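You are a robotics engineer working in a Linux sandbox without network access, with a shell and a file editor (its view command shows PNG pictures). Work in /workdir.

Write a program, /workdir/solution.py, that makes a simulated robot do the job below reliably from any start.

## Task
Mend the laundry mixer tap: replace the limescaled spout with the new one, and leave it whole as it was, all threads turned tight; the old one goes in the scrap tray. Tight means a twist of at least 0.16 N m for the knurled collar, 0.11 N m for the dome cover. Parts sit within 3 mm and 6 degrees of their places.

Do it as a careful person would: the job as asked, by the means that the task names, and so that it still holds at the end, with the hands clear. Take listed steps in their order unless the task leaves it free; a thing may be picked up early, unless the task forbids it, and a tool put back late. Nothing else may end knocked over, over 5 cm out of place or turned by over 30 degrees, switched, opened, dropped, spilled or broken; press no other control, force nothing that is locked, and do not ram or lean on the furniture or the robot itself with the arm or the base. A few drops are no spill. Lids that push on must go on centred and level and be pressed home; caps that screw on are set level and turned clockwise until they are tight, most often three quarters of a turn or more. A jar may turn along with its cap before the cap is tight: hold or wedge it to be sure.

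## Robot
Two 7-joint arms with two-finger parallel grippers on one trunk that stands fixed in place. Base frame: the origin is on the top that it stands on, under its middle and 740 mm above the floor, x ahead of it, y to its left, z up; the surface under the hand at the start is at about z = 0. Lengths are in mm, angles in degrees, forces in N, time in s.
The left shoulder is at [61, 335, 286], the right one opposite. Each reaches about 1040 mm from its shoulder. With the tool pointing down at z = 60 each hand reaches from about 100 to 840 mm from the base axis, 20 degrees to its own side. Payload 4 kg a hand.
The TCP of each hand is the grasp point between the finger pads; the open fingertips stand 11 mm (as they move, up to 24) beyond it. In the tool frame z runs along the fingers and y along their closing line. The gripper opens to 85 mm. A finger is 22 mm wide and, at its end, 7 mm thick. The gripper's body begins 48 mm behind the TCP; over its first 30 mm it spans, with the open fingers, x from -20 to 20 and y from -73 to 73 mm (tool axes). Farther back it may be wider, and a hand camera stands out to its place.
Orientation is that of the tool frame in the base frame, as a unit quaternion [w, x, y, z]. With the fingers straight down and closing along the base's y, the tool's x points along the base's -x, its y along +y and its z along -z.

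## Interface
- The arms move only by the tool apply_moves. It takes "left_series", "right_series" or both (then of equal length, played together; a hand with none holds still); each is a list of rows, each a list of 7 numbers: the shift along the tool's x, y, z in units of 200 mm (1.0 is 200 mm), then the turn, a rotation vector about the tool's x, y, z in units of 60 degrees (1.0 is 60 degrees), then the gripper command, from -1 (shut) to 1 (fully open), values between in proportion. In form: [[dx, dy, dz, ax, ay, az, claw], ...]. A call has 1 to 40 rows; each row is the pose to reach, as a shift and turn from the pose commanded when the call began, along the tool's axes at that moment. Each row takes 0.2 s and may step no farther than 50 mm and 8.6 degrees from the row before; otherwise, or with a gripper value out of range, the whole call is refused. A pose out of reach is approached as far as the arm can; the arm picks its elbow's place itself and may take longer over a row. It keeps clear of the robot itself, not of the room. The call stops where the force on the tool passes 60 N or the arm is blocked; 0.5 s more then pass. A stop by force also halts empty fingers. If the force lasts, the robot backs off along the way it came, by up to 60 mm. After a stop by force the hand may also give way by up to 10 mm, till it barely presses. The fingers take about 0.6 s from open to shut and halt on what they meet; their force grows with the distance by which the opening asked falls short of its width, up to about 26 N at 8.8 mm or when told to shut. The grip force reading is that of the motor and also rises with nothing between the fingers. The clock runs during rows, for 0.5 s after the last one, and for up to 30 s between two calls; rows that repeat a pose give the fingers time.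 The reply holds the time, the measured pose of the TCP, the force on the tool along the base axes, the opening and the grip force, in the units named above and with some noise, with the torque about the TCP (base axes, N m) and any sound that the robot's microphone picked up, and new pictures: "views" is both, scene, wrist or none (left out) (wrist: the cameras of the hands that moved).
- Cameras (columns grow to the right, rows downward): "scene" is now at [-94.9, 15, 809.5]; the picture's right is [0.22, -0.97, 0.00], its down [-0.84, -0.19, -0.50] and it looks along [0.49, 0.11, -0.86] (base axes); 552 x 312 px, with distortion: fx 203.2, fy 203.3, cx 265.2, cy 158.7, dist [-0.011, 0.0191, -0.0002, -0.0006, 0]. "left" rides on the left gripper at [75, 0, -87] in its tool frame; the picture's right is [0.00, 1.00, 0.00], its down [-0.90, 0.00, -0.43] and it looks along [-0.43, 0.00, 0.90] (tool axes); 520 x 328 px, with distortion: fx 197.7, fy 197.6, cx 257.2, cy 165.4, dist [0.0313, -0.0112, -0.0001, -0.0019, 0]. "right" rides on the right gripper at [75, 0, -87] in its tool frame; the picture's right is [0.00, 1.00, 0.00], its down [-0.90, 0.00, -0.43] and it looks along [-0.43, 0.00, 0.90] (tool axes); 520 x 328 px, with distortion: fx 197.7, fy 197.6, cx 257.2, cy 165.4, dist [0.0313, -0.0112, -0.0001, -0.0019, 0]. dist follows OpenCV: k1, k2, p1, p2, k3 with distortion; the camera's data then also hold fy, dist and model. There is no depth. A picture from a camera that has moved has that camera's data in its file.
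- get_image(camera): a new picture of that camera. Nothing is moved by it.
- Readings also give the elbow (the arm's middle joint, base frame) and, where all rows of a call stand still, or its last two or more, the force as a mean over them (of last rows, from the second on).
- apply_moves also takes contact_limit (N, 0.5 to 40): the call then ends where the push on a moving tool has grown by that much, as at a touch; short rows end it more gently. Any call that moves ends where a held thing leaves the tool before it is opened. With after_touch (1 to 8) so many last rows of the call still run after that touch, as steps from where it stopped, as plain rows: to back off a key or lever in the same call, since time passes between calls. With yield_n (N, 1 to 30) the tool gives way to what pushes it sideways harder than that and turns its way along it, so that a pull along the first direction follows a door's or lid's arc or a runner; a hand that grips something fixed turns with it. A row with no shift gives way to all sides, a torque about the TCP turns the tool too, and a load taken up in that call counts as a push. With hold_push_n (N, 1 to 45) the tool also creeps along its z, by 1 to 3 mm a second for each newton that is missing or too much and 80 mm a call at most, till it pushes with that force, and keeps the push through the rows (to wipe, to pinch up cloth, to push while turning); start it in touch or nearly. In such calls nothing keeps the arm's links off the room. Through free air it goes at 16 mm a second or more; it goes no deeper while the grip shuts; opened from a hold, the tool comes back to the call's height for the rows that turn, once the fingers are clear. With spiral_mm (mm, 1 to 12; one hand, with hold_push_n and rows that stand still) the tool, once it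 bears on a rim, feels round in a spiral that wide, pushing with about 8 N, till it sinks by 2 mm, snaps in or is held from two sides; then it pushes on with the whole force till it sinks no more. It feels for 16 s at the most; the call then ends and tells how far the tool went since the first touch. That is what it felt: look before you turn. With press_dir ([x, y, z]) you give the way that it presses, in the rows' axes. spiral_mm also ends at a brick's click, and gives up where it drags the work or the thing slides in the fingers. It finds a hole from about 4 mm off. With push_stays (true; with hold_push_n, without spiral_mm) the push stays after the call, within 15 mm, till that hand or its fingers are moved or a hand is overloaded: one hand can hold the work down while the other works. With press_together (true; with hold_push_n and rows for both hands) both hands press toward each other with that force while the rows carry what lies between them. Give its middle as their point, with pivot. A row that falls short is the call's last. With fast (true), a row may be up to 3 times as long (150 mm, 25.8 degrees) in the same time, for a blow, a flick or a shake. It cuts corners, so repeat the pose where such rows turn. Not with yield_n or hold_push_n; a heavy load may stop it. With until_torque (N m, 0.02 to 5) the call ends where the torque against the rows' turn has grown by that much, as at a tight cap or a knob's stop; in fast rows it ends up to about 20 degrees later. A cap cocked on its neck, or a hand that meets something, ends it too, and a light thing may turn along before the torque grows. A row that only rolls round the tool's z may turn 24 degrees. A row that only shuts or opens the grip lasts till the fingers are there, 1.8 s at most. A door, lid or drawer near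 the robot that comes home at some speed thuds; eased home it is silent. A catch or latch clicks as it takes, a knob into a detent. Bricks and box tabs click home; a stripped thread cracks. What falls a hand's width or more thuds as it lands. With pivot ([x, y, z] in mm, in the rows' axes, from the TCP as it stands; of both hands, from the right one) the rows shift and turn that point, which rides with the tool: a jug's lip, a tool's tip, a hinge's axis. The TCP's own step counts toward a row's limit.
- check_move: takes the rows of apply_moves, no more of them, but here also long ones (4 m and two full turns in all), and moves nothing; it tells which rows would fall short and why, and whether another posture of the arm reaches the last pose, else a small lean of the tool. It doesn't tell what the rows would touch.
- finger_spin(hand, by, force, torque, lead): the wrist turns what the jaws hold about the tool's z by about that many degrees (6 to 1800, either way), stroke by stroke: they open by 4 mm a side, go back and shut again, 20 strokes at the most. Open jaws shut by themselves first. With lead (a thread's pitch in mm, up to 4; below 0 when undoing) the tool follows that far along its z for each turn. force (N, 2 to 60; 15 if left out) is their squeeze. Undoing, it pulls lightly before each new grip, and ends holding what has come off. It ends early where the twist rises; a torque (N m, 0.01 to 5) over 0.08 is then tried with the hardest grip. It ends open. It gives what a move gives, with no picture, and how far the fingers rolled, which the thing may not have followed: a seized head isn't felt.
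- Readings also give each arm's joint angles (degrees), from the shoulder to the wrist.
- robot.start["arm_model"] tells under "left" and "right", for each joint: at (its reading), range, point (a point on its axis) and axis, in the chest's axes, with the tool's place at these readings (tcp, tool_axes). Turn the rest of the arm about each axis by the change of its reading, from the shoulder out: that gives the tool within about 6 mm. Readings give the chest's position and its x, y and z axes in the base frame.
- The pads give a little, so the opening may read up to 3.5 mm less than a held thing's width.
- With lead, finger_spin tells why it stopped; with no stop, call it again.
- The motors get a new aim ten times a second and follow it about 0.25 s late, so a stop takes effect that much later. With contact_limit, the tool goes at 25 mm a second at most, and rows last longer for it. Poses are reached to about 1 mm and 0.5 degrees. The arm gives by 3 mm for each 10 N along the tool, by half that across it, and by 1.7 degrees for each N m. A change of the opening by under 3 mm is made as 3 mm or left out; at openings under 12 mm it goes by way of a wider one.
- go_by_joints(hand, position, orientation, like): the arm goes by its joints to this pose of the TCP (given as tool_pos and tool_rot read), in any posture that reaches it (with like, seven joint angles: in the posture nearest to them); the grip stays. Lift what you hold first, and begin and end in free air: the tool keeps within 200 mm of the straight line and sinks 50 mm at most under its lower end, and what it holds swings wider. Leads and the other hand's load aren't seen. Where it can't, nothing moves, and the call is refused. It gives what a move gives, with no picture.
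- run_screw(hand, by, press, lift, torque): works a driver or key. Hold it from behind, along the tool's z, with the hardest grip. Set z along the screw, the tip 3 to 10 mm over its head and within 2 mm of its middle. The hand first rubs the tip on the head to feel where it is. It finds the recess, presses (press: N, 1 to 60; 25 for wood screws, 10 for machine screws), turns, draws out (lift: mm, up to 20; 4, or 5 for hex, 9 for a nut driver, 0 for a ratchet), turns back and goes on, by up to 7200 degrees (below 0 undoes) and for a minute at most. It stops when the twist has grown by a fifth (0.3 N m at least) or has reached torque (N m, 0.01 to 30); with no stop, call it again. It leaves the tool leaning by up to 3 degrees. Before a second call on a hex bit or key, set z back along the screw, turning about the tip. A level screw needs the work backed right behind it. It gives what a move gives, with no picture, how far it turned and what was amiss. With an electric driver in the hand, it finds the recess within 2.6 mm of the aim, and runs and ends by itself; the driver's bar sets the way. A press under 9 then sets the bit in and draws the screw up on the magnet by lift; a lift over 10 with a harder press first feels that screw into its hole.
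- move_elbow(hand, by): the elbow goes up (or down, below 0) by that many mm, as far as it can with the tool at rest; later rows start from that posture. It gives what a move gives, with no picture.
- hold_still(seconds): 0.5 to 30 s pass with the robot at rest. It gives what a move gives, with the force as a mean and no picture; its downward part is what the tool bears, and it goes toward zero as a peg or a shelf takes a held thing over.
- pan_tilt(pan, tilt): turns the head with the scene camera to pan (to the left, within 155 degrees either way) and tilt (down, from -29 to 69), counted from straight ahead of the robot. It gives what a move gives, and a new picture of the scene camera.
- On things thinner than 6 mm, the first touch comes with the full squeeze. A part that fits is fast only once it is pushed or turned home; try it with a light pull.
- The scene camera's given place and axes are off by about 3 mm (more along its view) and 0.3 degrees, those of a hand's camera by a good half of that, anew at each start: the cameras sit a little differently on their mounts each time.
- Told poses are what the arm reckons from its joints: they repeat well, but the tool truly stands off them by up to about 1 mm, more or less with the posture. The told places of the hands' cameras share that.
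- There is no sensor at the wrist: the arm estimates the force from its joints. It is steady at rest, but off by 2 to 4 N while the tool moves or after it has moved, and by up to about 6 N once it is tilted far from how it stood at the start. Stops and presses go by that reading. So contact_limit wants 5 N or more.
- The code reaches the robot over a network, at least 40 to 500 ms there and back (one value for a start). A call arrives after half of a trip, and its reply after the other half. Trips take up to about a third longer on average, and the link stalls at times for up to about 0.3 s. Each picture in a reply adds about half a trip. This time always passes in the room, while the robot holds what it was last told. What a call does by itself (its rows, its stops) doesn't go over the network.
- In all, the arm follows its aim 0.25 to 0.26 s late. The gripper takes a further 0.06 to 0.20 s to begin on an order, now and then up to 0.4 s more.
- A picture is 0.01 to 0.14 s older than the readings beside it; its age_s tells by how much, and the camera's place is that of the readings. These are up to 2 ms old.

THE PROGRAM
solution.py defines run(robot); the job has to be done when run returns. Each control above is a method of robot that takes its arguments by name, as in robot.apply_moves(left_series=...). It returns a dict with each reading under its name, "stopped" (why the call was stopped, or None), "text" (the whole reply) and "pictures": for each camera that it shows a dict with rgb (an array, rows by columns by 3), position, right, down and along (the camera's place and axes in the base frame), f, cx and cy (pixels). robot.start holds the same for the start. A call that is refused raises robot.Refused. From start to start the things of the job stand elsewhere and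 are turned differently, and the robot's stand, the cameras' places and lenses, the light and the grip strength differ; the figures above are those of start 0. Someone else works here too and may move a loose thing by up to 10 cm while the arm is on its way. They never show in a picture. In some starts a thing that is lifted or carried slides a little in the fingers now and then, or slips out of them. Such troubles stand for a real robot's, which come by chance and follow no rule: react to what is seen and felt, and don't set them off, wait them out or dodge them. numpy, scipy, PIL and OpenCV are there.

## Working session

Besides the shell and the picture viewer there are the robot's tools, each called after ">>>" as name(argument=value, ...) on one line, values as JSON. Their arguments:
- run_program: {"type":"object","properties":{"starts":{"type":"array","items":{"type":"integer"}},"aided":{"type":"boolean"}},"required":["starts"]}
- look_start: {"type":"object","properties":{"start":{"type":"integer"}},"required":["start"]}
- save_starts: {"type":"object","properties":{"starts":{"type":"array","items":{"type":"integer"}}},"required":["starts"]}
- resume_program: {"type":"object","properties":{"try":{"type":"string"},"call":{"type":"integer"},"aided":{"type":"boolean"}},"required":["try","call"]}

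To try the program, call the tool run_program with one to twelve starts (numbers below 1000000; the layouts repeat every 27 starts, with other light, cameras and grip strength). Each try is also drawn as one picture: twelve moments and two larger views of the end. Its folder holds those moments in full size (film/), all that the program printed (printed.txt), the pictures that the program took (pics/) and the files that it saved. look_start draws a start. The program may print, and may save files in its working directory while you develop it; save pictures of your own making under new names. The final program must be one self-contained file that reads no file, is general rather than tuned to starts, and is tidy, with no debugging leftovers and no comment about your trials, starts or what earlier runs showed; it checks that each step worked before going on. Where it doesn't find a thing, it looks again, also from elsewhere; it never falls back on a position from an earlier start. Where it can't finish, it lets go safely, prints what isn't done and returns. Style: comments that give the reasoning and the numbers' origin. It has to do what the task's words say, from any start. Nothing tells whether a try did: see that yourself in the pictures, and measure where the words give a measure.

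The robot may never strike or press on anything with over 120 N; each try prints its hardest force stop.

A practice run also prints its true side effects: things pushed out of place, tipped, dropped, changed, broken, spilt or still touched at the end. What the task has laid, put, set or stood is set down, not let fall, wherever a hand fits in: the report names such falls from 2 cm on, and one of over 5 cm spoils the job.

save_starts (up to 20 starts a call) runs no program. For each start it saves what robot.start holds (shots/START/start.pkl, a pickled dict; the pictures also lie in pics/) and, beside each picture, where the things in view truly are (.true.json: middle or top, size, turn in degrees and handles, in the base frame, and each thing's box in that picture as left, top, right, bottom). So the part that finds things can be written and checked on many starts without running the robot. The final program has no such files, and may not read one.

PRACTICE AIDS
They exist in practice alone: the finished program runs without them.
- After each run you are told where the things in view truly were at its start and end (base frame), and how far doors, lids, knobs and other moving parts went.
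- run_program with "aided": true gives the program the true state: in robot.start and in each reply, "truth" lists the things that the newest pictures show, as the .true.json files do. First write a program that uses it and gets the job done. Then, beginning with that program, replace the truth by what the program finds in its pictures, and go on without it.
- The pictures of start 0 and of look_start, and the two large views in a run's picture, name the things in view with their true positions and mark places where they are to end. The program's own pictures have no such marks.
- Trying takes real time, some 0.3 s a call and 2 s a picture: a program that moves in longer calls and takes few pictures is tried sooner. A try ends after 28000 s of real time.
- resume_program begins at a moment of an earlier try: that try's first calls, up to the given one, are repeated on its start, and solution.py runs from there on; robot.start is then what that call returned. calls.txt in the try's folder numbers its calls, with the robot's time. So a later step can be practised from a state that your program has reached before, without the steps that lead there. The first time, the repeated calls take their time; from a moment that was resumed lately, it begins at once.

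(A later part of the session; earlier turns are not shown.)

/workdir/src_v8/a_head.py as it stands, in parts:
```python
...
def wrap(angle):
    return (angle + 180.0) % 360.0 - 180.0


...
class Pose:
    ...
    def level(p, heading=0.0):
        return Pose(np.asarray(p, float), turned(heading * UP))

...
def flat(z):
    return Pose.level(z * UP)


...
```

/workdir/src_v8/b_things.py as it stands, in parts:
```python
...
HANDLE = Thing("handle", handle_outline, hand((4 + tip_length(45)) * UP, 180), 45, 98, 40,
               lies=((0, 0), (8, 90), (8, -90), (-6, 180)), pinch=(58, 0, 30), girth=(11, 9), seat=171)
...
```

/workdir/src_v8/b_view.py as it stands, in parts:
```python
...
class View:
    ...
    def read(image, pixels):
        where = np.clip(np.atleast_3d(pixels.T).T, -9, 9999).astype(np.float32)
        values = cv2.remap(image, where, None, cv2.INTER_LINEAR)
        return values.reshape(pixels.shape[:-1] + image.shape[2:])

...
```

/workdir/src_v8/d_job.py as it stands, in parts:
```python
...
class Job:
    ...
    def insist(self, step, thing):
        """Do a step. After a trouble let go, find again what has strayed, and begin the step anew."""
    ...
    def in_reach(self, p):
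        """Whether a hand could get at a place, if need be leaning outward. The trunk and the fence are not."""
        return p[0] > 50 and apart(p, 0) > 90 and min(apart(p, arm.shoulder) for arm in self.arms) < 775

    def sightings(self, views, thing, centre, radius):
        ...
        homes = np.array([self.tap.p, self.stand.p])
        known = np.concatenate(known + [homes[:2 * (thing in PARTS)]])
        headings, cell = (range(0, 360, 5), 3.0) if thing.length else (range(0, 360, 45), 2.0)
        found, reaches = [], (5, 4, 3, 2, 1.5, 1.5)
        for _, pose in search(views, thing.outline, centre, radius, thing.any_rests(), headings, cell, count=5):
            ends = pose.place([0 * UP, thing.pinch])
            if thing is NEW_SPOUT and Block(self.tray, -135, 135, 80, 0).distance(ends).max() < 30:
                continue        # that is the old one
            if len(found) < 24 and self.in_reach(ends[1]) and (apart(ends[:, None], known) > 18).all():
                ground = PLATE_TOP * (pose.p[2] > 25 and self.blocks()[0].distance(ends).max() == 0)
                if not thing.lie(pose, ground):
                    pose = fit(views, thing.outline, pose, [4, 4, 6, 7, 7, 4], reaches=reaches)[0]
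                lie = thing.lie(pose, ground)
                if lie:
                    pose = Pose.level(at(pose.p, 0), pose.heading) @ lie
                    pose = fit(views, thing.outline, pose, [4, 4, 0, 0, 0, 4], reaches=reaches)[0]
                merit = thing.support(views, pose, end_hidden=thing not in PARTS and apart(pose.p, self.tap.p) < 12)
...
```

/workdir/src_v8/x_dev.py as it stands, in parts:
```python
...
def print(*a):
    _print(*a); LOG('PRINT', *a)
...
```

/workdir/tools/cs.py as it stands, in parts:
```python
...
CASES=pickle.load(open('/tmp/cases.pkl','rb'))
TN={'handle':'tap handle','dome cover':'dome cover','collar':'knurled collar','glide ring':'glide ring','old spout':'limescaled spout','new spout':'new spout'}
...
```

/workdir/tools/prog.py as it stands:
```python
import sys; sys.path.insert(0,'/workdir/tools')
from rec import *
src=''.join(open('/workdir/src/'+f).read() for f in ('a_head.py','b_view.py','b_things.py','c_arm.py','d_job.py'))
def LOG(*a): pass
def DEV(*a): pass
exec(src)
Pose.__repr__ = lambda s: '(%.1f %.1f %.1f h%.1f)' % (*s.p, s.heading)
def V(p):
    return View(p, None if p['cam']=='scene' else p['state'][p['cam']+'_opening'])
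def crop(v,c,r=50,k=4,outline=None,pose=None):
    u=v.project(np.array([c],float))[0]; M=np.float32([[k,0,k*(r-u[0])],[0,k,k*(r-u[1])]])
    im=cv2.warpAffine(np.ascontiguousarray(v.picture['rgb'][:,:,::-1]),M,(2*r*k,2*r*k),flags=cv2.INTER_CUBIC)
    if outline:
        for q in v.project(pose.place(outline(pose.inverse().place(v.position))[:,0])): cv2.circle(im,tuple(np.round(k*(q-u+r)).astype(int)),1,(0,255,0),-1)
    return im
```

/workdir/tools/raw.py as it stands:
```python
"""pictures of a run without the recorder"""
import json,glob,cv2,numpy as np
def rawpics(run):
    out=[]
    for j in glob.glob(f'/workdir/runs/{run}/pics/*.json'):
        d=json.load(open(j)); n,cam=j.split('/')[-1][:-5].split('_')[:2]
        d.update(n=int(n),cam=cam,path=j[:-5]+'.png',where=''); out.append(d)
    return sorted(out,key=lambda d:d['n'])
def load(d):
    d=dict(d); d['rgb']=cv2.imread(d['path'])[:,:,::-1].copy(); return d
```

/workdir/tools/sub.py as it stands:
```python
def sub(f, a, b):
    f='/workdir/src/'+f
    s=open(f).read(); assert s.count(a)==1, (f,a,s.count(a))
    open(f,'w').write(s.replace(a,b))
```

```bash
cd /workdir && cat src/x_drops.py src/x_cycle.py; grep -l "slipped out" runs/03[6-9]*/printed.txt runs/04*/printed.txt | wc -l; grep -h "slipped out" runs/03[6-9]*/printed.txt runs/04*/printed.txt | sort | uniq -c; for f in runs/03[6-9]*/log.txt runs/040*/log.txt; do grep -B1 "PRINT.*slipped" $f | grep '^#' | cut -c1-150 | sed "s|^|$(basename $(dirname $f)) |"; done
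```

```text
class Dropper(Rec):
    """lets go after so many rows of carrying"""
    fuse = None
    def __getattr__(s, name):
        f = Rec.__getattr__(s, name)
        if name != 'apply_moves': return f
        def call(**kw):
            key = 'left_series' if 'left_series' in kw else 'right_series'
            rows = kw[key]
            if rows[0][6] > -0.99: s.fuse = None
            if s.fuse is None or not np.any(np.array(rows)[:, :6]): return f(**kw)
            cost = 1.0 if 'contact_limit' not in kw else 0.3
            if s.fuse >= len(rows) * cost:
                s.fuse -= len(rows) * cost; return f(**kw)
            k = int(s.fuse / cost); s.fuse = None
            w = s.last[key.split('_')[0] + '_opening']
            rows = [list(r) for r in rows[:min(k + 4, 40)]]
            for r in rows[k:]: r[6] = (w + 10) / 42.5 - 1
            while len(rows) < min(k + 4, 40): rows.append(rows[-1])
            f(**{key: rows})
            rep = dict(f(**{key: [[0] * 6 + [-1]]}))
            rep['text'] += '\nstopped: the held thing left the tool'; rep['stopped'] = 'left'
            LOG('DROP forced', np.round(rep[key.split('_')[0] + '_tool_pos']))
            return rep
        return call
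DROPS = None
def run(robot):
    robot = Dropper(robot)
    rng = np.random.default_rng(int(abs(robot.start['left_tool_pos'][0]) * 1000 + robot.start['right_tool_pos'][2] * 10) + SEED)
    things = [t for t in (*PARTS, OLD_SPOUT, NEW_SPOUT) if DROPS is None or t.name in DROPS]
    plan = {t: ('take_spout' if t not in PARTS else rng.choice(['take_off', 'pick_up'])) for t in things}
    lift = Job.lift
    def hooked(job, thing, grip, z):
        if plan.get(thing) == _sys._getframe(1).f_code.co_name:
            robot.fuse = rng.uniform(1, 30 if thing in (NEW_SPOUT, OLD_SPOUT) else 19); del plan[thing]
        return lift(job, thing, grip, z)
    Job.lift = hooked
    for n in ('dome cover', 'tap handle', 'new spout', 'mixer scrap'): LOG('TRUE', n, true_pose(robot.start, n))
    try: _run(robot)
    except Exception:
        import traceback; LOG('CRASH', traceback.format_exc()); raise
    LOG('END t', robot.last['t'], 'cpu %.0f' % (_time.process_time() - robot.t0))
SEED = 1
def run(robot):
    """drop one thing again and again"""
    robot = Dropper(robot)
    rng = np.random.default_rng(int(abs(robot.start['left_tool_pos'][0]) * 1000 + robot.start['right_tool_pos'][2] * 10) + SEED)
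    job = Job(robot); job.insist(job.survey, None)
    places = job.places; job.places = lambda near: places(near)[:3]
    for arm in job.arms: arm.axis = job.tap.p
    seek = job.seek
    def limited(thing, near):
        try: return seek(thing, near)
        except Lost:
            LOG('GIVEUP'); DEV(job, thing.name, flat(0)); raise KeyError
    job.seek = limited
    def carry(thing):
        if thing is NEW_SPOUT:
            grip, _ = job.plan_spout(job.laid[thing], [job.on_tap(thing)])
            job.take_spout(thing, grip)
            goal = (job.on_tap(thing) @ grip).raised_to(SPOUT_Z)
            goal = Pose(goal.p + 0.35 * (job.arm.aim - goal.p) * [1, 1, 0], goal.R)
        else:
            job.pick_up(thing); goal = job.grip_on_tap(thing).raised_to(240)
        if left:
            left.pop(); robot.fuse = rng.uniform(0, 9)
            job.arm.travel(goal, z=goal.p[2]); robot.fuse = 0; job.arm.move(job.arm.aim + 3 * UP)
        job.laid[thing] = job.lay_down(); DEV(job, thing.name, job.laid[thing])
    for thing in CYCLE:
        if thing in PARTS:
            for p in PARTS[:PARTS.index(thing) + 1]: job.insist(job.remove, p)
        left = [1] * TIMES
        try: LOG('CYCLE', thing.name, job.insist(carry, thing))
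        except KeyError: break
    job.withdraw()
    LOG('END t', robot.last['t'], 'cpu %.0f' % (_time.process_time() - robot.t0))
CYCLE, TIMES = [NEW_SPOUT], 3
9
      4 collar: it slipped out of the fingers
      2 dome cover: it slipped out of the fingers
      2 handle: it slipped out of the fingers
      3 new spout: it slipped out of the fingers
      1 old spout: it slipped out of the fingers
037_start142 #93 t186 l move<lift<take_off<remove p 320.8 0.1 232.9 h 7.8 tl -0.2 -0.0 F 1.2 1.4 -1.6 Mz -0.02 w 42.0 g 37 J 62 19 14 98 -5 64 -54
038_start149 #148 t310 l move<go<travel<lay_down p 476.1 162.2 232.8 h 4.6 tl -0.2 -0.5 F -0.3 2.2 0.4 Mz -0.04 w 0.0 g 22 J 37 23 22 92 -10 66 -17 heard: thud sto
038_start155 #655 t1345 l move<rise<travel<refit p 572.3 194.8 118.4 h -15.3 tl 0.2 0.1 F 1.4 0.4 -0.7 Mz -0.01 w 2.6 g 3 J 13 40 -3 85 3 55 -1 stopped in row 4 (l
039_start168 #139 t272 r move<lift<take_off<remove p 419.8 -49.7 183.9 h 98.6 tl 0.2 -0.1 F 2.1 2.5 0.0 Mz -0.09 w 31.6 g 19 J 26 28 -18 95 10 58 51 stopped in row
039_start168 #330 t641 r move<rise<travel<refit p 429.8 -389.5 130.9 h 60.3 tl 0.2 -0.0 F 1.8 0.8 0.1 Mz 0.11 w 0.0 g 26 J -11 23 -2 115 1 42 68 stopped in row 5 (
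040_start171 #187 t372 r move<lift<take_spout<scrap p 354.8 -48.8 158.1 h 0.3 tl -0.1 -0.0 F 0.5 -1.2 -2.1 Mz 0.02 w 0.0 g 20 J 42 24 -1 107 1 50 -44 stopped in ro
040_start173 #82 t171 l move<lift<take_off<remove p 421.0 -50.4 218.7 h 13.1 tl 0.0 -0.2 F 1.5 1.3 -2.8 Mz -0.10 w 0.0 g 3 J 63 35 29 78 -17 71 -46 stopped in row 
```

```bash
cd /workdir && cat /tmp/bash_jobs.1000/9593c20b36bb/stdout; cat > /tmp/b.py <<'E'
exec(open('/workdir/tools/cs.py').read())
R=pickle.load(open('/tmp/ev.pkl','rb'))
def kind(c,o):
    m,(n,d,dt),p,t=o
    return 'right' if n==TN[c['name']] and d<12 and abs(dt)<25 else 'pose' if n==TN[c['name']] and d<30 else 'other:'+n if d<30 else 'false'
import collections
for rad in (50,170):
    print('radius',rad); rows=[]
    for i,f in R:
        c=CASES[i]
        if c['radius']!=rad or not f: continue
        a=max(f[:24],key=lambda o:o[0]); b=max(f,key=lambda o:o[0])
        rows.append((kind(c,a),a[0],kind(c,b),b[0]))
        if kind(c,a)!=kind(c,b) and max(a[0],b[0])>.42 or (kind(c,b)!='right' and b[0]>.5): print(i,c['run'],c['name'],kind(c,a),round(a[0],2),'->',kind(c,b),round(b[0],2),np.round(b[1][1:],0),np.round(b[2]),round(b[3]))
    for k in (0,2):
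        print(collections.Counter((r[k].split(':')[0],'>.5' if r[k+1]>.5 else '>.35' if r[k+1]>.35 else 'low') for r in rows))
E
python /tmp/b.py
```

```text
real	14m39.951s
user	27m27.408s
sys	0m2.811s
radius 50
144 032_start11 handle false 0.51 -> false 0.51 [302.  90.] [ 619. -499.   22.] 90
208 032_start13 glide ring other:knurled collar 0.72 -> other:knurled collar 0.72 [2. 0.] [642. 235.   0.] 0
292 032_start16 new spout pose 0.68 -> pose 0.68 [  7. 160.] [ 473. -399.   55.] 172
520 033_start14 glide ring other:knurled collar 0.62 -> other:knurled collar 0.62 [2. 0.] [459. 191.   0.] 0
1144 035_start19 new spout false 0.51 -> false 0.51 [56.  3.] [390. -44. 159.] 3
1156 035_start22 new spout other:limescaled spout 0.62 -> other:limescaled spout 0.62 [2. 1.] [366. -97.  77.] 2
Counter({('right', '>.5'): 30, ('false', 'low'): 19, ('false', '>.35'): 7, ('other', '>.5'): 3, ('right', '>.35'): 3, ('false', '>.5'): 2, ('pose', '>.35'): 2, ('other', '>.35'): 1, ('pose', '>.5'): 1})
Counter({('right', '>.5'): 30, ('false', 'low'): 16, ('false', '>.35'): 10, ('other', '>.5'): 3, ('right', '>.35'): 3, ('false', '>.5'): 2, ('pose', '>.35'): 2, ('other', '>.35'): 1, ('pose', '>.5'): 1})
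radius 170
48 030_start4 glide ring pose 0.88 -> pose 0.88 [   1. -180.] [502.  84.   0.] 0
80 030_start6 handle false 0.47 -> false 0.54 [ 51. -12.] [536. 358.   0.] 0
192 032_start13 glide ring other:knurled collar 0.69 -> other:knurled collar 0.69 [4. 0.] [543. 154.   0.] 0
336 032_start17 new spout pose 0.72 -> pose 0.72 [  9. 160.] [577.  67.  55.] 172
448 033_start12 handle other:limescaled spout 0.44 -> false 0.48 [48.  3.] [528. 129.  -4.] 15
512 033_start14 glide ring other:knurled collar 0.51 -> other:knurled collar 0.51 [3. 0.] [460. 192.   0.] 0
704 033_start22 new spout other:limescaled spout 0.68 -> other:limescaled spout 0.68 [1. 0.] [ 234. -610.    5.] 12
800 034_start13 new spout other:limescaled spout 0.45 -> false 0.47 [32.  3.] [360.   4.  49.] 4
864 034_start14 new spout false 0.51 -> false 0.51 [343. 171.] [ 400. -287.   55.] 172
896 034_start14 new spout pose 0.62 -> pose 0.62 [ 10. 160.] [391. 195.  55.] 172
944 034_start20 new spout other:limescaled spout 0.51 -> other:limescaled spout 0.51 [1. 2.] [318. -53.  76.] 3
1168 035_start22 new spout other:limescaled spout 0.52 -> other:limescaled spout 0.52 [24.  7.] [ 366. -108.  102.] 8
Counter({('right', '>.5'): 24, ('false', 'low'): 18, ('false', '>.35'): 7, ('other', '>.5'): 5, ('other', '>.35'): 5, ('pose', '>.5'): 3, ('right', '>.35'): 1, ('false', '>.5'): 1})
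Counter({('right', '>.5'): 24, ('false', '>.35'): 15, ('false', 'low'): 11, ('other', '>.5'): 5, ('pose', '>.5'): 3, ('other', '>.35'): 3, ('false', '>.5'): 2, ('right', '>.35'): 1})
```

```bash
cd /workdir && cp tools/sub.py /tmp/sub.py && python - <<'E'
exec(open('/tmp/sub.py').read())
sub('d_job.py','if len(found) < 24 and self.in_reach(ends[1])','if self.in_reach(ends[1])')
E
cat > src/x_limit.py <<'E'
_LOG0 = LOG
def LOG(*a):
    _LOG0(*a)
    if str(a[0]).startswith('#%d ' % MAXCALLS): raise SystemError('call limit')
MAXCALLS = 330
E
./mk src/x_limit.py
```

```text
(no output)
```

>>> run_program(starts=[1004], aided=true)

```text
start 1004: the program crashed; ended at 716 s after 330 calls; force stops 0; side effects: mixer dome is still touched; picture: runs/042_start1004/film.png
truly, at the start (base frame, mm): new spout middle [290.0, -263.0, 59.0], turned -79.0 degrees; glide ring middle [269.0, -100.0, 134.0], turned -90.0 degrees; knurled collar middle [270.0, -100.0, 145.0], turned -90.0 degrees; dome cover middle [270.0, -100.0, 160.0], turned -90.0 degrees; tap handle middle [232.0, -100.0, 190.0], turned -90.0 degrees; limescaled spout middle [191.0, -100.0, 117.0], turned -90.0 degrees; mixer scrap top [268.0, 165.0, 4.0], turned -97.0 degrees; spout stand middle [300.0, -261.0, 24.0], turned -79.0 degrees; leaflet middle [566.0, -395.0, 133.0], turned -90.0 degrees; scrap tray middle [268.0, 165.0, 14.0], turned -97.0 degrees
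truly, at the end (base frame, mm): new spout middle [192.0, -99.0, 118.0], turned -91.0 degrees; glide ring middle [270.0, -100.0, 135.0], turned -91.0 degrees; knurled collar middle [270.0, -100.0, 145.0], turned -75.0 degrees; dome cover middle [270.0, -100.0, 163.0], turned -162.0 degrees; tap handle middle [439.0, -32.0, 20.0], turned 180.0 degrees; limescaled spout middle [270.0, 165.0, 31.0], turned -96.0 degrees; mixer scrap top [268.0, 165.0, 4.0], turned -97.0 degrees; spout stand middle [300.0, -261.0, 24.0], turned -79.0 degrees; scrap tray middle [268.0, 165.0, 14.0], turned -97.0 degrees; leaflet middle [566.0, -395.0, 133.0], turned -90.0 degrees
Traceback (most recent call last):
  File "solution.py", line 1701, in run
    try: _run(robot)
         ~~~~^^^^^^^
  File "solution.py", line 1635, in run
    while steps and job.insist(*steps[0][1:]):
                    ~~~~~~~~~~^^^^^^^^^^^^^^^
  File "solution.py", line 946, in insist
    step(thing)
    ~~~~^^^^^^^
  File "solution.py", line 1330, in refit
    gap = self.slide_on(part, part.grip, tool.p[2] + part.turns * PITCH)
  File "solution.py", line 1200, in slide_on
    gaps.append(arm.lower(z - 8, step=3) - z)
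                ~~~~~~~~~^^^^^^^^^^^^^^^
  File "solution.py", line 834, in lower
    self.move(at(self.aim, z), step=step, contact_limit=7)
    ~~~~~~~~~^^^^^^^^^^^^^^^^^^^^^^^^^^^^^^^^^^^^^^^^^^^^^
  File "solution.py", line 767, in move
    stop = self._play(stations[k:k + per_call], **options)
  File "solution.py", line 741, in _play
    reply = self.robot.apply_moves(**self._rows(stations), **options)
  File "solution.py", line 1671, in call
    LOG('#%d t%.0f %s %s p %s h %.1f tl %s F %s Mz %.2f w %.1f g %.0f J %s' % (s.n, rep['t'], side[0], where, f1(rep[side + '_tool_pos']), heading_of(R[:, 0]), f1(np.degrees(R[:2, 2])), f1(rep[side + '_ft_force']), rep[side + '_moment'][2], rep[side + '_opening'], rep[side + '_gripper_force'], ' '.join('%.0f' % j for j in rep[side + '_joint angles'])), *extra)
    ~~~^^^^^^^^^^^^^^^^^^^^^^^^^^^^^^^^^^^^^^^^^^^^^^^^^^^^^^^^^^^^^^^^^^^^^^^^^^^^^^^^^^^^^^^^^^^^^^^^^^^^^^^^^^^^^^^^^^^^^^^^^^^^^^^^^^^^^^^^^^^^^^^^^^^^^^^^^^^^^^^^^^^^^^^^^^^^^^^^^^^^^^^^^^^^^^^^^^^^^^^^^^^^^^^^^^^^^^^^^^^^^^^^^^^^^^^^^^^^^^^^^^^^^^^^^^^^^^^^^^^^^^^^^^^^^^^^^^^^^^^^^^^^^^^^^^^^^^^^^^^^^^^^^^^^^^^^^^^^^^^^^^^^^^^^^^^^^^^^^^^^^^^^^^^^^^^^^^^
  File "solution.py", line 1708, in LOG
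    if str(a[0]).startswith('#%d ' % MAXCALLS): raise SystemError('call limit')
                                                ^^^^^^^^^^^^^^^^^^^^^^^^^^^^^^^
SystemError: call limit
```

```bash
cd /workdir && cat > src/x_resume.py <<'E'
def run(robot):
    robot = Rec(robot)
    job = Job(robot); job.insist(job.survey, None)
    job.tap = Pose.level(job.tap.p, job.tap.heading + 180 * (abs(wrap(job.tap.heading - TAP_HEADING)) > 90))
    job.stray = np.array(STRAY, float)
    try: LOG('RESULT', job.insist(job.remove, THING))
    except SystemError: pass
    LOG('END t', robot.last['t'], 'cpu %.0f' % (_time.process_time() - robot.t0))
TAP_HEADING, STRAY, THING = 180, (440, -60, 0), HANDLE
E
./mk src/x_limit.py src/x_resume.py
```

```text
(no output)
```

>>> resume_program(try="041_start1004", call=47, aided=true)

```text
start 1004: the program ran to its end; ended at 1084 s after 330 calls; force stops 0; side effects: none; picture: runs/043_start1004/film.png
truly, at the start (base frame, mm): new spout middle [290.0, -263.0, 59.0], turned -79.0 degrees; glide ring middle [269.0, -100.0, 134.0], turned -90.0 degrees; knurled collar middle [270.0, -100.0, 145.0], turned -90.0 degrees; dome cover middle [270.0, -100.0, 160.0], turned -90.0 degrees; tap handle middle [232.0, -100.0, 190.0], turned -90.0 degrees; limescaled spout middle [191.0, -100.0, 117.0], turned -90.0 degrees; mixer scrap top [268.0, 165.0, 4.0], turned -97.0 degrees; spout stand middle [300.0, -261.0, 24.0], turned -79.0 degrees; leaflet middle [566.0, -395.0, 133.0], turned -90.0 degrees; scrap tray middle [268.0, 165.0, 14.0], turned -97.0 degrees
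truly, at the end (base frame, mm): new spout middle [290.0, -263.0, 59.0], turned -79.0 degrees; glide ring middle [269.0, -100.0, 134.0], turned -90.0 degrees; knurled collar middle [270.0, -100.0, 145.0], turned -90.0 degrees; dome cover middle [270.0, -100.0, 160.0], turned -90.0 degrees; tap handle middle [620.0, -182.0, 15.0], turned -146.0 degrees; limescaled spout middle [191.0, -100.0, 117.0], turned -90.0 degrees; mixer scrap top [268.0, 165.0, 4.0], turned -97.0 degrees; leaflet middle [566.0, -395.0, 133.0], turned -90.0 degrees; spout stand middle [300.0, -261.0, 24.0], turned -79.0 degrees
```

```bash
cd /workdir && grep -v "^#" runs/043_start1004/log.txt | cut -c1-200; grep -n "PINCH" -A14 runs/043_start1004/log.txt | cut -c1-170 | head -50
```

```text
PLATE 0.65 (270.0 -105.0 0.0 h0.0)
FITPLATE 0.84 (269.0 -100.4 0.0 h-0.2) [ 0.18 -0.72 -2.15  0.09  0.01 -0.  ]
TAP 0.57 (269.0 -100.4 0.0 h179.8)
TRAY 0.99 (269.0 163.6 0.0 h171.0)
SPOUT 0.72 (366.5 -247.9 20.0 h-168.0)
SPOUT 0.8 (367.6 -245.8 20.0 h-168.0)
WORKER left
SIGHT handle 170 0.41 (321.7 -18.7 53.7 h-176.2) t80 | 0.40 (320.6 -22.3 78.0 h-177.9) t92 | 0.39 (327.4 -181.4 72.0 h173.8) t90 | 0.38 (348.4 -11.8 0.0 h-86.5) t0
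SIGHT handle 50 0.32 (325.3 24.9 28.6 h176.0) t3 | 0.31 (322.7 -3.7 47.8 h-167.1) t81 | 0.30 (323.3 -4.8 45.4 h-162.9) t84 | 0.30 (329.4 0.7 0.0 h167.2) t0
SIGHT handle 50 0.39 (315.7 -189.5 13.9 h177.7) t100 | 0.38 (254.0 -251.7 22.0 h-11.3) t90 | 0.35 (276.2 -212.6 22.0 h177.7) t90 | 0.34 (247.0 -247.0 0.0 h11.3) t0
SIGHT handle 170 0.57 (178.3 74.7 22.0 h-14.8) t90 | 0.53 (184.3 73.8 22.0 h-14.7) t90 | 0.43 (198.4 71.7 22.0 h-14.5) t90 | 0.42 (353.5 -187.2 0.0 h94.9) t0
SIGHT handle 50 0.28 (181.4 100.6 29.5 h-12.7) t174 | 0.27 (208.4 97.1 29.5 h-13.3) t174 | 0.25 (171.9 113.3 18.2 h4.6) t21 | 0.25 (218.7 106.3 36.9 h1.5) t88
SIGHT handle 170 0.45 (369.7 -186.4 22.0 h87.3) t90 | 0.43 (370.2 -187.0 30.6 h84.0) t93 | 0.39 (321.3 -194.6 33.3 h98.6) t87 | 0.39 (322.0 -194.4 26.8 h99.6) t82
SIGHT handle 50 0.42 (350.3 -190.0 0.0 h94.1) t0 | 0.41 (348.0 -150.8 0.0 h85.2) t0 | 0.38 (346.2 -178.5 22.5 h104.0) t90 | 0.38 (373.4 -73.9 22.5 h-74.5) t90
SIGHT handle 170 0.53 (602.8 -149.2 11.3 h-51.9) t14 | 0.44 (741.2 131.3 73.2 h25.9) t82 | 0.44 (742.8 131.7 72.6 h28.2) t91 | 0.43 (747.6 133.8 90.9 h26.8) t94
SIGHT handle 50 0.42 (596.7 -149.9 0.0 h-48.7) t0 | 0.41 (598.4 -140.2 14.6 h-52.0) t12 | 0.41 (596.5 -149.8 0.0 h-48.6) t0 | 0.40 (596.5 -149.5 0.0 h-48.8) t0
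SIGHT handle 50 0.30 (831.6 186.8 35.6 h126.7) t10 | 0.29 (842.9 155.6 71.3 h153.0) t92 | 0.29 (768.3 204.6 29.5 h-93.3) t174 | 0.28 (806.4 171.0 29.5 h88.6) t174
SIGHT handle 170 0.46 (510.7 -440.7 83.7 h97.4) t170 | 0.43 (519.7 -443.9 57.4 h90.9) t81 | 0.41 (518.7 -443.6 51.3 h88.1) t12 | 0.41 (597.1 -148.9 0.0 h-55.3) t0
SIGHT handle 50 0.35 (491.7 -434.6 68.9 h99.4) t99 | 0.32 (478.1 -367.0 34.7 h-90.6) t160 | 0.32 (543.6 -459.3 83.2 h99.8) t75 | 0.31 (507.1 -459.0 25.7 h71.2) t19
SIGHT handle 170 0.44 (289.9 -127.4 56.9 h179.6) t152 | 0.35 (279.2 -113.2 58.3 h-177.5) t164 | 0.30 (291.1 -104.1 0.0 h179.0) t0 | 0.29 (144.6 128.1 -11.4 h91.3) t18
SIGHT handle 50 0.36 (218.1 -96.8 50.0 h-40.2) t0 | 0.35 (323.0 -88.3 72.5 h-102.0) t90 | 0.33 (302.2 -148.2 72.5 h176.6) t90 | 0.33 (284.4 -132.8 100.6 h166.3) t171
SIGHT handle 170 0.53 (230.2 95.6 53.3 h-11.1) t165 | 0.50 (232.8 95.2 54.0 h-11.1) t166 | 0.50 (372.9 89.6 0.0 h179.1) t0 | 0.49 (372.7 89.5 0.0 h178.8) t0
SIGHT handle 50 0.29 (368.2 54.3 22.5 h-172.6) t90 | 0.29 (260.0 101.3 36.0 h1.1) t86 | 0.27 (345.0 55.0 29.5 h162.2) t174 | 0.26 (365.0 84.2 0.0 h-176.3) t0
SIGHT handle 50 0.30 (331.8 103.6 22.0 h164.6) t90 | 0.29 (373.1 97.6 22.0 h164.3) t90 | 0.28 (364.0 84.7 15.0 h159.1) t8 | 0.28 (349.9 54.8 29.5 h162.2) t174
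SIGHT handle 170 0.40 (262.1 -92.6 35.6 h-176.4) t13 | 0.31 (336.1 -220.1 0.0 h178.2) t0 | 0.30 (325.2 -219.1 0.0 h179.3) t0 | 0.29 (271.7 -252.2 22.0 h4.1) t90
SIGHT handle 50 0.39 (225.4 -103.8 72.5 h12.0) t90 | 0.36 (226.5 -85.4 72.0 h-15.2) t90 | 0.35 (278.8 -70.7 103.9 h-163.7) t168 | 0.33 (213.7 -15.6 38.9 h-79.3) t93
SIGHT handle 170 0.43 (726.6 363.8 -4.0 h-87.8) t97 | 0.36 (721.0 390.6 14.7 h-84.3) t98 | 0.36 (711.5 317.2 22.5 h-74.0) t90 | 0.35 (686.8 392.3 22.0 h-107.1) t90
SIGHT handle 50 0.37 (728.9 283.3 22.0 h87.8) t90 | 0.35 (681.2 271.0 71.0 h96.9) t101 | 0.34 (678.8 293.5 22.5 h99.6) t90 | 0.34 (725.8 330.3 8.8 h85.1) t83
SIGHT handle 50 0.41 (728.7 303.9 22.5 h-89.1) t90 | 0.35 (709.6 338.1 0.0 h-101.2) t0 | 0.34 (680.4 361.2 22.0 h-101.7) t90 | 0.33 (680.0 366.5 22.0 h-101.3) t90
SIGHT handle 170 0.48 (362.6 100.6 22.0 h167.5) t90 | 0.46 (189.8 124.9 22.5 h-3.5) t90 | 0.46 (242.3 117.7 22.0 h168.3) t90 | 0.45 (310.5 107.0 22.0 h166.4) t90
END t 1084.0 cpu 304
```

```bash
cd /workdir && cat > src/x_giveup.py <<'E'
_seek = Job.seek
def _limited(job, thing, near):
    try: return _seek(job, thing, near)
    except Lost:
        LOG('GIVEUP'); DEV(job, thing.name, flat(0)); raise KeyError('give up')
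Job.seek = _limited
_run1 = run
def run(robot):
    try: _run1(robot)
    except KeyError: _print('gave up')
E
./mk src/x_drops.py src/x_giveup.py
```

```text
(no output)
```

>>> run_program(starts=[182,183,184,185,186,187,188,189], aided=true)

```text
start 182: the program ran to its end; ended at 2644 s after 1141 calls; force stops 0; side effects: mixer old spout was dropped, not set down; picture: runs/044_start182/film.png
truly, at the start (base frame, mm): new spout middle [336.0, -310.0, 59.0], turned -71.0 degrees; glide ring middle [319.0, -50.0, 134.0], turned -90.0 degrees; knurled collar middle [320.0, -50.0, 145.0], turned -90.0 degrees; dome cover middle [320.0, -50.0, 160.0], turned -90.0 degrees; tap handle middle [282.0, -50.0, 190.0], turned -90.0 degrees; limescaled spout middle [241.0, -50.0, 117.0], turned -90.0 degrees; mixer scrap top [339.0, 237.0, 4.0], turned -72.0 degrees; spout stand middle [346.0, -306.0, 24.0], turned -71.0 degrees
truly, at the end (base frame, mm): new spout middle [242.0, -50.0, 118.0], turned -90.0 degrees; glide ring middle [321.0, -50.0, 135.0], turned -154.0 degrees; knurled collar middle [320.0, -50.0, 145.0], turned -117.0 degrees; dome cover middle [320.0, -50.0, 160.0], turned -90.0 degrees; tap handle middle [282.0, -50.0, 190.0], turned -90.0 degrees; limescaled spout middle [345.0, 232.0, 31.0], turned -72.0 degrees; mixer scrap top [338.0, 237.0, 4.0], turned -72.0 degrees; spout stand middle [346.0, -306.0, 24.0], turned -71.0 degrees
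glide ring: it slipped out of the fingers
old spout: it slipped out of the fingers
new spout: it slipped out of the fingers
collar: it slipped out of the fingers
collar: the fingers did not find it
collar: it does not take the thread
dome cover: it slipped out of the fingers
handle: it slipped out of the fingers
The tap is mended.

start 183: the program ran to its end; ended at 2581 s after 1154 calls; force stops 0; side effects: mixer old spout was dropped, not set down; picture: runs/044_start183/film.png
truly, at the start (base frame, mm): new spout middle [239.0, -275.0, 59.0], turned -72.0 degrees; glide ring middle [419.0, -50.0, 134.0], turned -90.0 degrees; knurled collar middle [420.0, -50.0, 145.0], turned -90.0 degrees; dome cover middle [420.0, -50.0, 160.0], turned -90.0 degrees; tap handle middle [382.0, -50.0, 190.0], turned -90.0 degrees; limescaled spout middle [341.0, -50.0, 117.0], turned -90.0 degrees; mixer scrap top [512.0, 244.0, 4.0], turned -82.0 degrees; spout stand middle [249.0, -272.0, 24.0], turned -72.0 degrees
truly, at the end (base frame, mm): new spout middle [342.0, -50.0, 118.0], turned -90.0 degrees; glide ring middle [420.0, -51.0, 134.0], turned 146.0 degrees; knurled collar middle [420.0, -50.0, 145.0], turned -65.0 degrees; dome cover middle [420.0, -50.0, 160.0], turned -87.0 degrees; tap handle middle [382.0, -50.0, 190.0], turned -90.0 degrees; limescaled spout middle [517.0, 242.0, 31.0], turned -81.0 degrees; mixer scrap top [512.0, 241.0, 4.0], turned -81.0 degrees; spout stand middle [250.0, -274.0, 24.0], turned -73.0 degrees
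collar: it slipped out of the fingers
glide ring: it slipped out of the fingers
old spout: it slipped out of the fingers
new spout: it slipped out of the fingers
dome cover: it no longer lies where it was
dome cover: it slipped out of the fingers
handle: it slipped out of the fingers
handle: it slipped out of the fingers
The tap is mended.

start 184: the program ran to its end; ended at 10935 s after 3342 calls; force stops 0; side effects: mixer old spout was dropped, not set down; picture: runs/044_start184/film.png
truly, at the start (base frame, mm): new spout middle [406.0, -376.0, 59.0], turned -83.0 degrees; glide ring middle [369.0, -100.0, 134.0], turned -90.0 degrees; knurled collar middle [370.0, -100.0, 145.0], turned -90.0 degrees; dome cover middle [370.0, -100.0, 160.0], turned -90.0 degrees; tap handle middle [332.0, -100.0, 190.0], turned -90.0 degrees; limescaled spout middle [291.0, -100.0, 117.0], turned -90.0 degrees; mixer scrap top [241.0, 127.0, 4.0], turned -104.0 degrees; spout stand middle [417.0, -375.0, 24.0], turned -83.0 degrees; leaflet middle [655.0, -315.0, 133.0], turned -89.0 degrees
truly, at the end (base frame, mm): new spout middle [108.0, -358.0, 18.0], turned 75.0 degrees; glide ring middle [470.0, 209.0, 4.0], turned -64.0 degrees; knurled collar middle [540.0, 139.0, 6.0], turned -15.0 degrees; dome cover middle [450.0, 109.0, 9.0], turned -124.0 degrees; tap handle middle [530.0, -13.0, 20.0], turned -1.0 degrees; limescaled spout middle [247.0, 116.0, 31.0], turned -105.0 degrees; mixer scrap top [246.0, 122.0, 4.0], turned -105.0 degrees; spout stand middle [417.0, -375.0, 24.0], turned -83.0 degrees
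handle: it slipped out of the fingers
old spout: it slipped out of the fingers
new spout: it slipped out of the fingers
new spout: the left arm did not arrive: out of reach
new spout: the fingers did not find it
new spout: the left arm did not arrive: out of reach
new spout: the left arm did not arrive: out of reach
new spout: the fingers did not find it
new spout: the left arm did not arrive: out of reach
new spout: the fingers did not find it
new spout: the left arm did not arrive: out of reach
new spout: the fingers did not find it
Not done: fit the new spout; put back the glide ring; put back the collar; put back the dome cover; set the spout straight and put back the handle

start 185: the program ran to its end; ended at 2026 s after 879 calls; force stops 0; side effects: mixer old spout was dropped, not set down; picture: runs/044_start185/film.png
truly, at the start (base frame, mm): new spout middle [295.0, -303.0, 59.0], turned -67.0 degrees; glide ring middle [419.0, -50.0, 134.0], turned -90.0 degrees; knurled collar middle [420.0, -50.0, 145.0], turned -90.0 degrees; dome cover middle [420.0, -50.0, 160.0], turned -90.0 degrees; tap handle middle [382.0, -50.0, 190.0], turned -90.0 degrees; limescaled spout middle [341.0, -50.0, 117.0], turned -90.0 degrees; mixer scrap top [505.0, 261.0, 4.0], turned -97.0 degrees; scrap tray middle [505.0, 261.0, 14.0], turned -97.0 degrees
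truly, at the end (base frame, mm): new spout middle [342.0, -50.0, 118.0], turned -90.0 degrees; glide ring middle [420.0, -50.0, 135.0], turned -153.0 degrees; knurled collar middle [420.0, -50.0, 145.0], turned 148.0 degrees; dome cover middle [420.0, -50.0, 160.0], turned 29.0 degrees; tap handle middle [382.0, -50.0, 190.0], turned -90.0 degrees; limescaled spout middle [515.0, 258.0, 31.0], turned -96.0 degrees; mixer scrap top [510.0, 261.0, 4.0], turned -97.0 degrees; spout stand middle [312.0, -330.0, 24.0], turned -78.0 degrees
collar: it slipped out of the fingers
glide ring: it slipped out of the fingers
old spout: it slipped out of the fingers
new spout: it slipped out of the fingers
dome cover: it slipped out of the fingers
handle: it slipped out of the fingers
The tap is mended.

start 186: the program ran to its end; ended at 1663 s after 699 calls; force stops 0; side effects: none; picture: runs/044_start186/film.png
truly, at the start (base frame, mm): new spout middle [246.0, -183.0, 59.0], turned -95.0 degrees; glide ring middle [419.0, 50.0, 134.0], turned -90.0 degrees; knurled collar middle [420.0, 50.0, 145.0], turned -90.0 degrees; dome cover middle [420.0, 50.0, 160.0], turned -90.0 degrees; tap handle middle [382.0, 50.0, 190.0], turned -90.0 degrees; limescaled spout middle [341.0, 50.0, 117.0], turned -90.0 degrees; mixer scrap top [292.0, 286.0, 4.0], turned -106.0 degrees; leaflet middle [673.0, -157.0, 133.0], turned -93.0 degrees; spout stand middle [256.0, -184.0, 24.0], turned -95.0 degrees
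truly, at the end (base frame, mm): new spout middle [342.0, 51.0, 118.0], turned -91.0 degrees; glide ring middle [421.0, 50.0, 135.0], turned -122.0 degrees; knurled collar middle [420.0, 50.0, 145.0], turned -84.0 degrees; dome cover middle [420.0, 50.0, 160.0], turned -129.0 degrees; tap handle middle [382.0, 50.0, 190.0], turned -90.0 degrees; limescaled spout middle [289.0, 290.0, 31.0], turned -105.0 degrees; mixer scrap top [292.0, 286.0, 4.0], turned -106.0 degrees; scrap tray middle [292.0, 286.0, 14.0], turned -106.0 degrees
handle: it slipped out of the fingers
old spout: it slipped out of the fingers
new spout: it slipped out of the fingers
glide ring: it slipped out of the fingers
collar: it slipped out of the fingers
dome cover: it slipped out of the fingers
The tap is mended.

start 187: the program ran to its end; ended at 2532 s after 1010 calls; force stops 0; side effects: mixer collar was dropped, not set down; mixer handle was dropped, not set down; mixer old spout was dropped, not set down; picture: runs/044_start187/film.png
truly, at the start (base frame, mm): new spout middle [333.0, -262.0, 59.0], turned -78.0 degrees; glide ring middle [419.0, -50.0, 134.0], turned -90.0 degrees; knurled collar middle [420.0, -50.0, 145.0], turned -90.0 degrees; dome cover middle [420.0, -50.0, 160.0], turned -90.0 degrees; tap handle middle [382.0, -50.0, 190.0], turned -90.0 degrees; limescaled spout middle [341.0, -50.0, 117.0], turned -90.0 degrees; mixer scrap top [291.0, 193.0, 4.0], turned -99.0 degrees; scrap tray middle [291.0, 193.0, 14.0], turned -99.0 degrees
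truly, at the end (base frame, mm): new spout middle [342.0, -51.0, 118.0], turned -90.0 degrees; glide ring middle [420.0, -51.0, 135.0], turned -120.0 degrees; knurled collar middle [420.0, -50.0, 145.0], turned -36.0 degrees; dome cover middle [420.0, -50.0, 160.0], turned -33.0 degrees; tap handle middle [382.0, -50.0, 190.0], turned -90.0 degrees; limescaled spout middle [291.0, 218.0, 31.0], turned 84.0 degrees; mixer scrap top [291.0, 214.0, 4.0], turned -94.0 degrees; spout stand middle [351.0, -280.0, 24.0], turned -75.0 degrees
handle: it slipped out of the fingers
dome cover: it slipped out of the fingers
collar: it slipped out of the fingers
glide ring: it slipped out of the fingers
old spout: it slipped out of the fingers
old spout: the fingers did not find it
new spout: it slipped out of the fingers
handle: it does not go on
handle: it slipped out of the fingers
The tap is mended.

start 188: the program ran to its end; ended at 1408 s after 549 calls; force stops 0; side effects: mixer spout is still touched; picture: runs/044_start188/film.png
truly, at the start (base frame, mm): new spout middle [273.0, -356.0, 59.0], turned -87.0 degrees; glide ring middle [419.0, -100.0, 134.0], turned -90.0 degrees; knurled collar middle [420.0, -100.0, 145.0], turned -90.0 degrees; dome cover middle [420.0, -100.0, 160.0], turned -90.0 degrees; tap handle middle [382.0, -100.0, 190.0], turned -90.0 degrees; limescaled spout middle [341.0, -100.0, 117.0], turned -90.0 degrees; mixer scrap top [369.0, 132.0, 4.0], turned -61.0 degrees; scrap tray middle [369.0, 132.0, 14.0], turned -61.0 degrees; spout stand middle [284.0, -355.0, 24.0], turned -87.0 degrees
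truly, at the end (base frame, mm): new spout middle [568.0, -66.0, 325.0], turned -32.0 degrees; glide ring middle [470.0, -400.0, 4.0], turned -122.0 degrees; dome cover middle [481.0, -290.0, 9.0], turned 174.0 degrees; tap handle middle [586.0, 72.0, 20.0], turned 150.0 degrees; limescaled spout middle [363.0, 143.0, 31.0], turned -66.0 degrees; mixer scrap top [363.0, 141.0, 4.0], turned -65.0 degrees; leaflet middle [682.0, -357.0, 133.0], turned -99.0 degrees; scrap tray middle [363.0, 141.0, 14.0], turned -65.0 degrees
handle: it slipped out of the fingers
old spout: it slipped out of the fingers
new spout: it slipped out of the fingers
new spout: the right arm did not arrive: out of reach
new spout: the right arm did not arrive: out of reach
new spout: the right arm did not arrive: out of reach
new spout: the right arm did not arrive: out of reach
new spout: the right arm did not arrive: out of reach
new spout: the right arm did not arrive: out of reach
new spout: the right arm did not arrive: out of reach
new spout: the right arm did not arrive: out of reach
new spout: the right arm did not arrive: out of reach
Not done: fit the new spout; put back the glide ring; put back the collar; put back the dome cover; set the spout straight and put back the handle

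start 189: the program ran to its end; ended at 2331 s after 1007 calls; force stops 0; side effects: mixer collar was dropped, not set down; mixer handle was dropped, not set down; mixer old spout was dropped, not set down; picture: runs/044_start189/film.png
truly, at the start (base frame, mm): new spout middle [301.0, -201.0, 59.0], turned -109.0 degrees; glide ring middle [419.0, 0.0, 134.0], turned -90.0 degrees; knurled collar middle [420.0, 0.0, 145.0], turned -90.0 degrees; dome cover middle [420.0, 0.0, 160.0], turned -90.0 degrees; tap handle middle [382.0, 0.0, 190.0], turned -90.0 degrees; limescaled spout middle [341.0, 0.0, 117.0], turned -90.0 degrees; mixer scrap top [467.0, 304.0, 4.0], turned -59.0 degrees; spout stand middle [311.0, -205.0, 24.0], turned -109.0 degrees
truly, at the end (base frame, mm): new spout middle [342.0, 0.0, 118.0], turned -90.0 degrees; glide ring middle [421.0, 0.0, 135.0], turned -151.0 degrees; knurled collar middle [420.0, 0.0, 145.0], turned -108.0 degrees; dome cover middle [420.0, 0.0, 160.0], turned -71.0 degrees; tap handle middle [382.0, 0.0, 190.0], turned -91.0 degrees; limescaled spout middle [465.0, 305.0, 31.0], turned -60.0 degrees; mixer scrap top [467.0, 304.0, 4.0], turned -59.0 degrees
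collar: it slipped out of the fingers
old spout: it slipped out of the fingers
new spout: it slipped out of the fingers
glide ring: it slipped out of the fingers
dome cover: it slipped out of the fingers
handle: it slipped out of the fingers
handle: it no longer lies where it was
The tap is mended.
```

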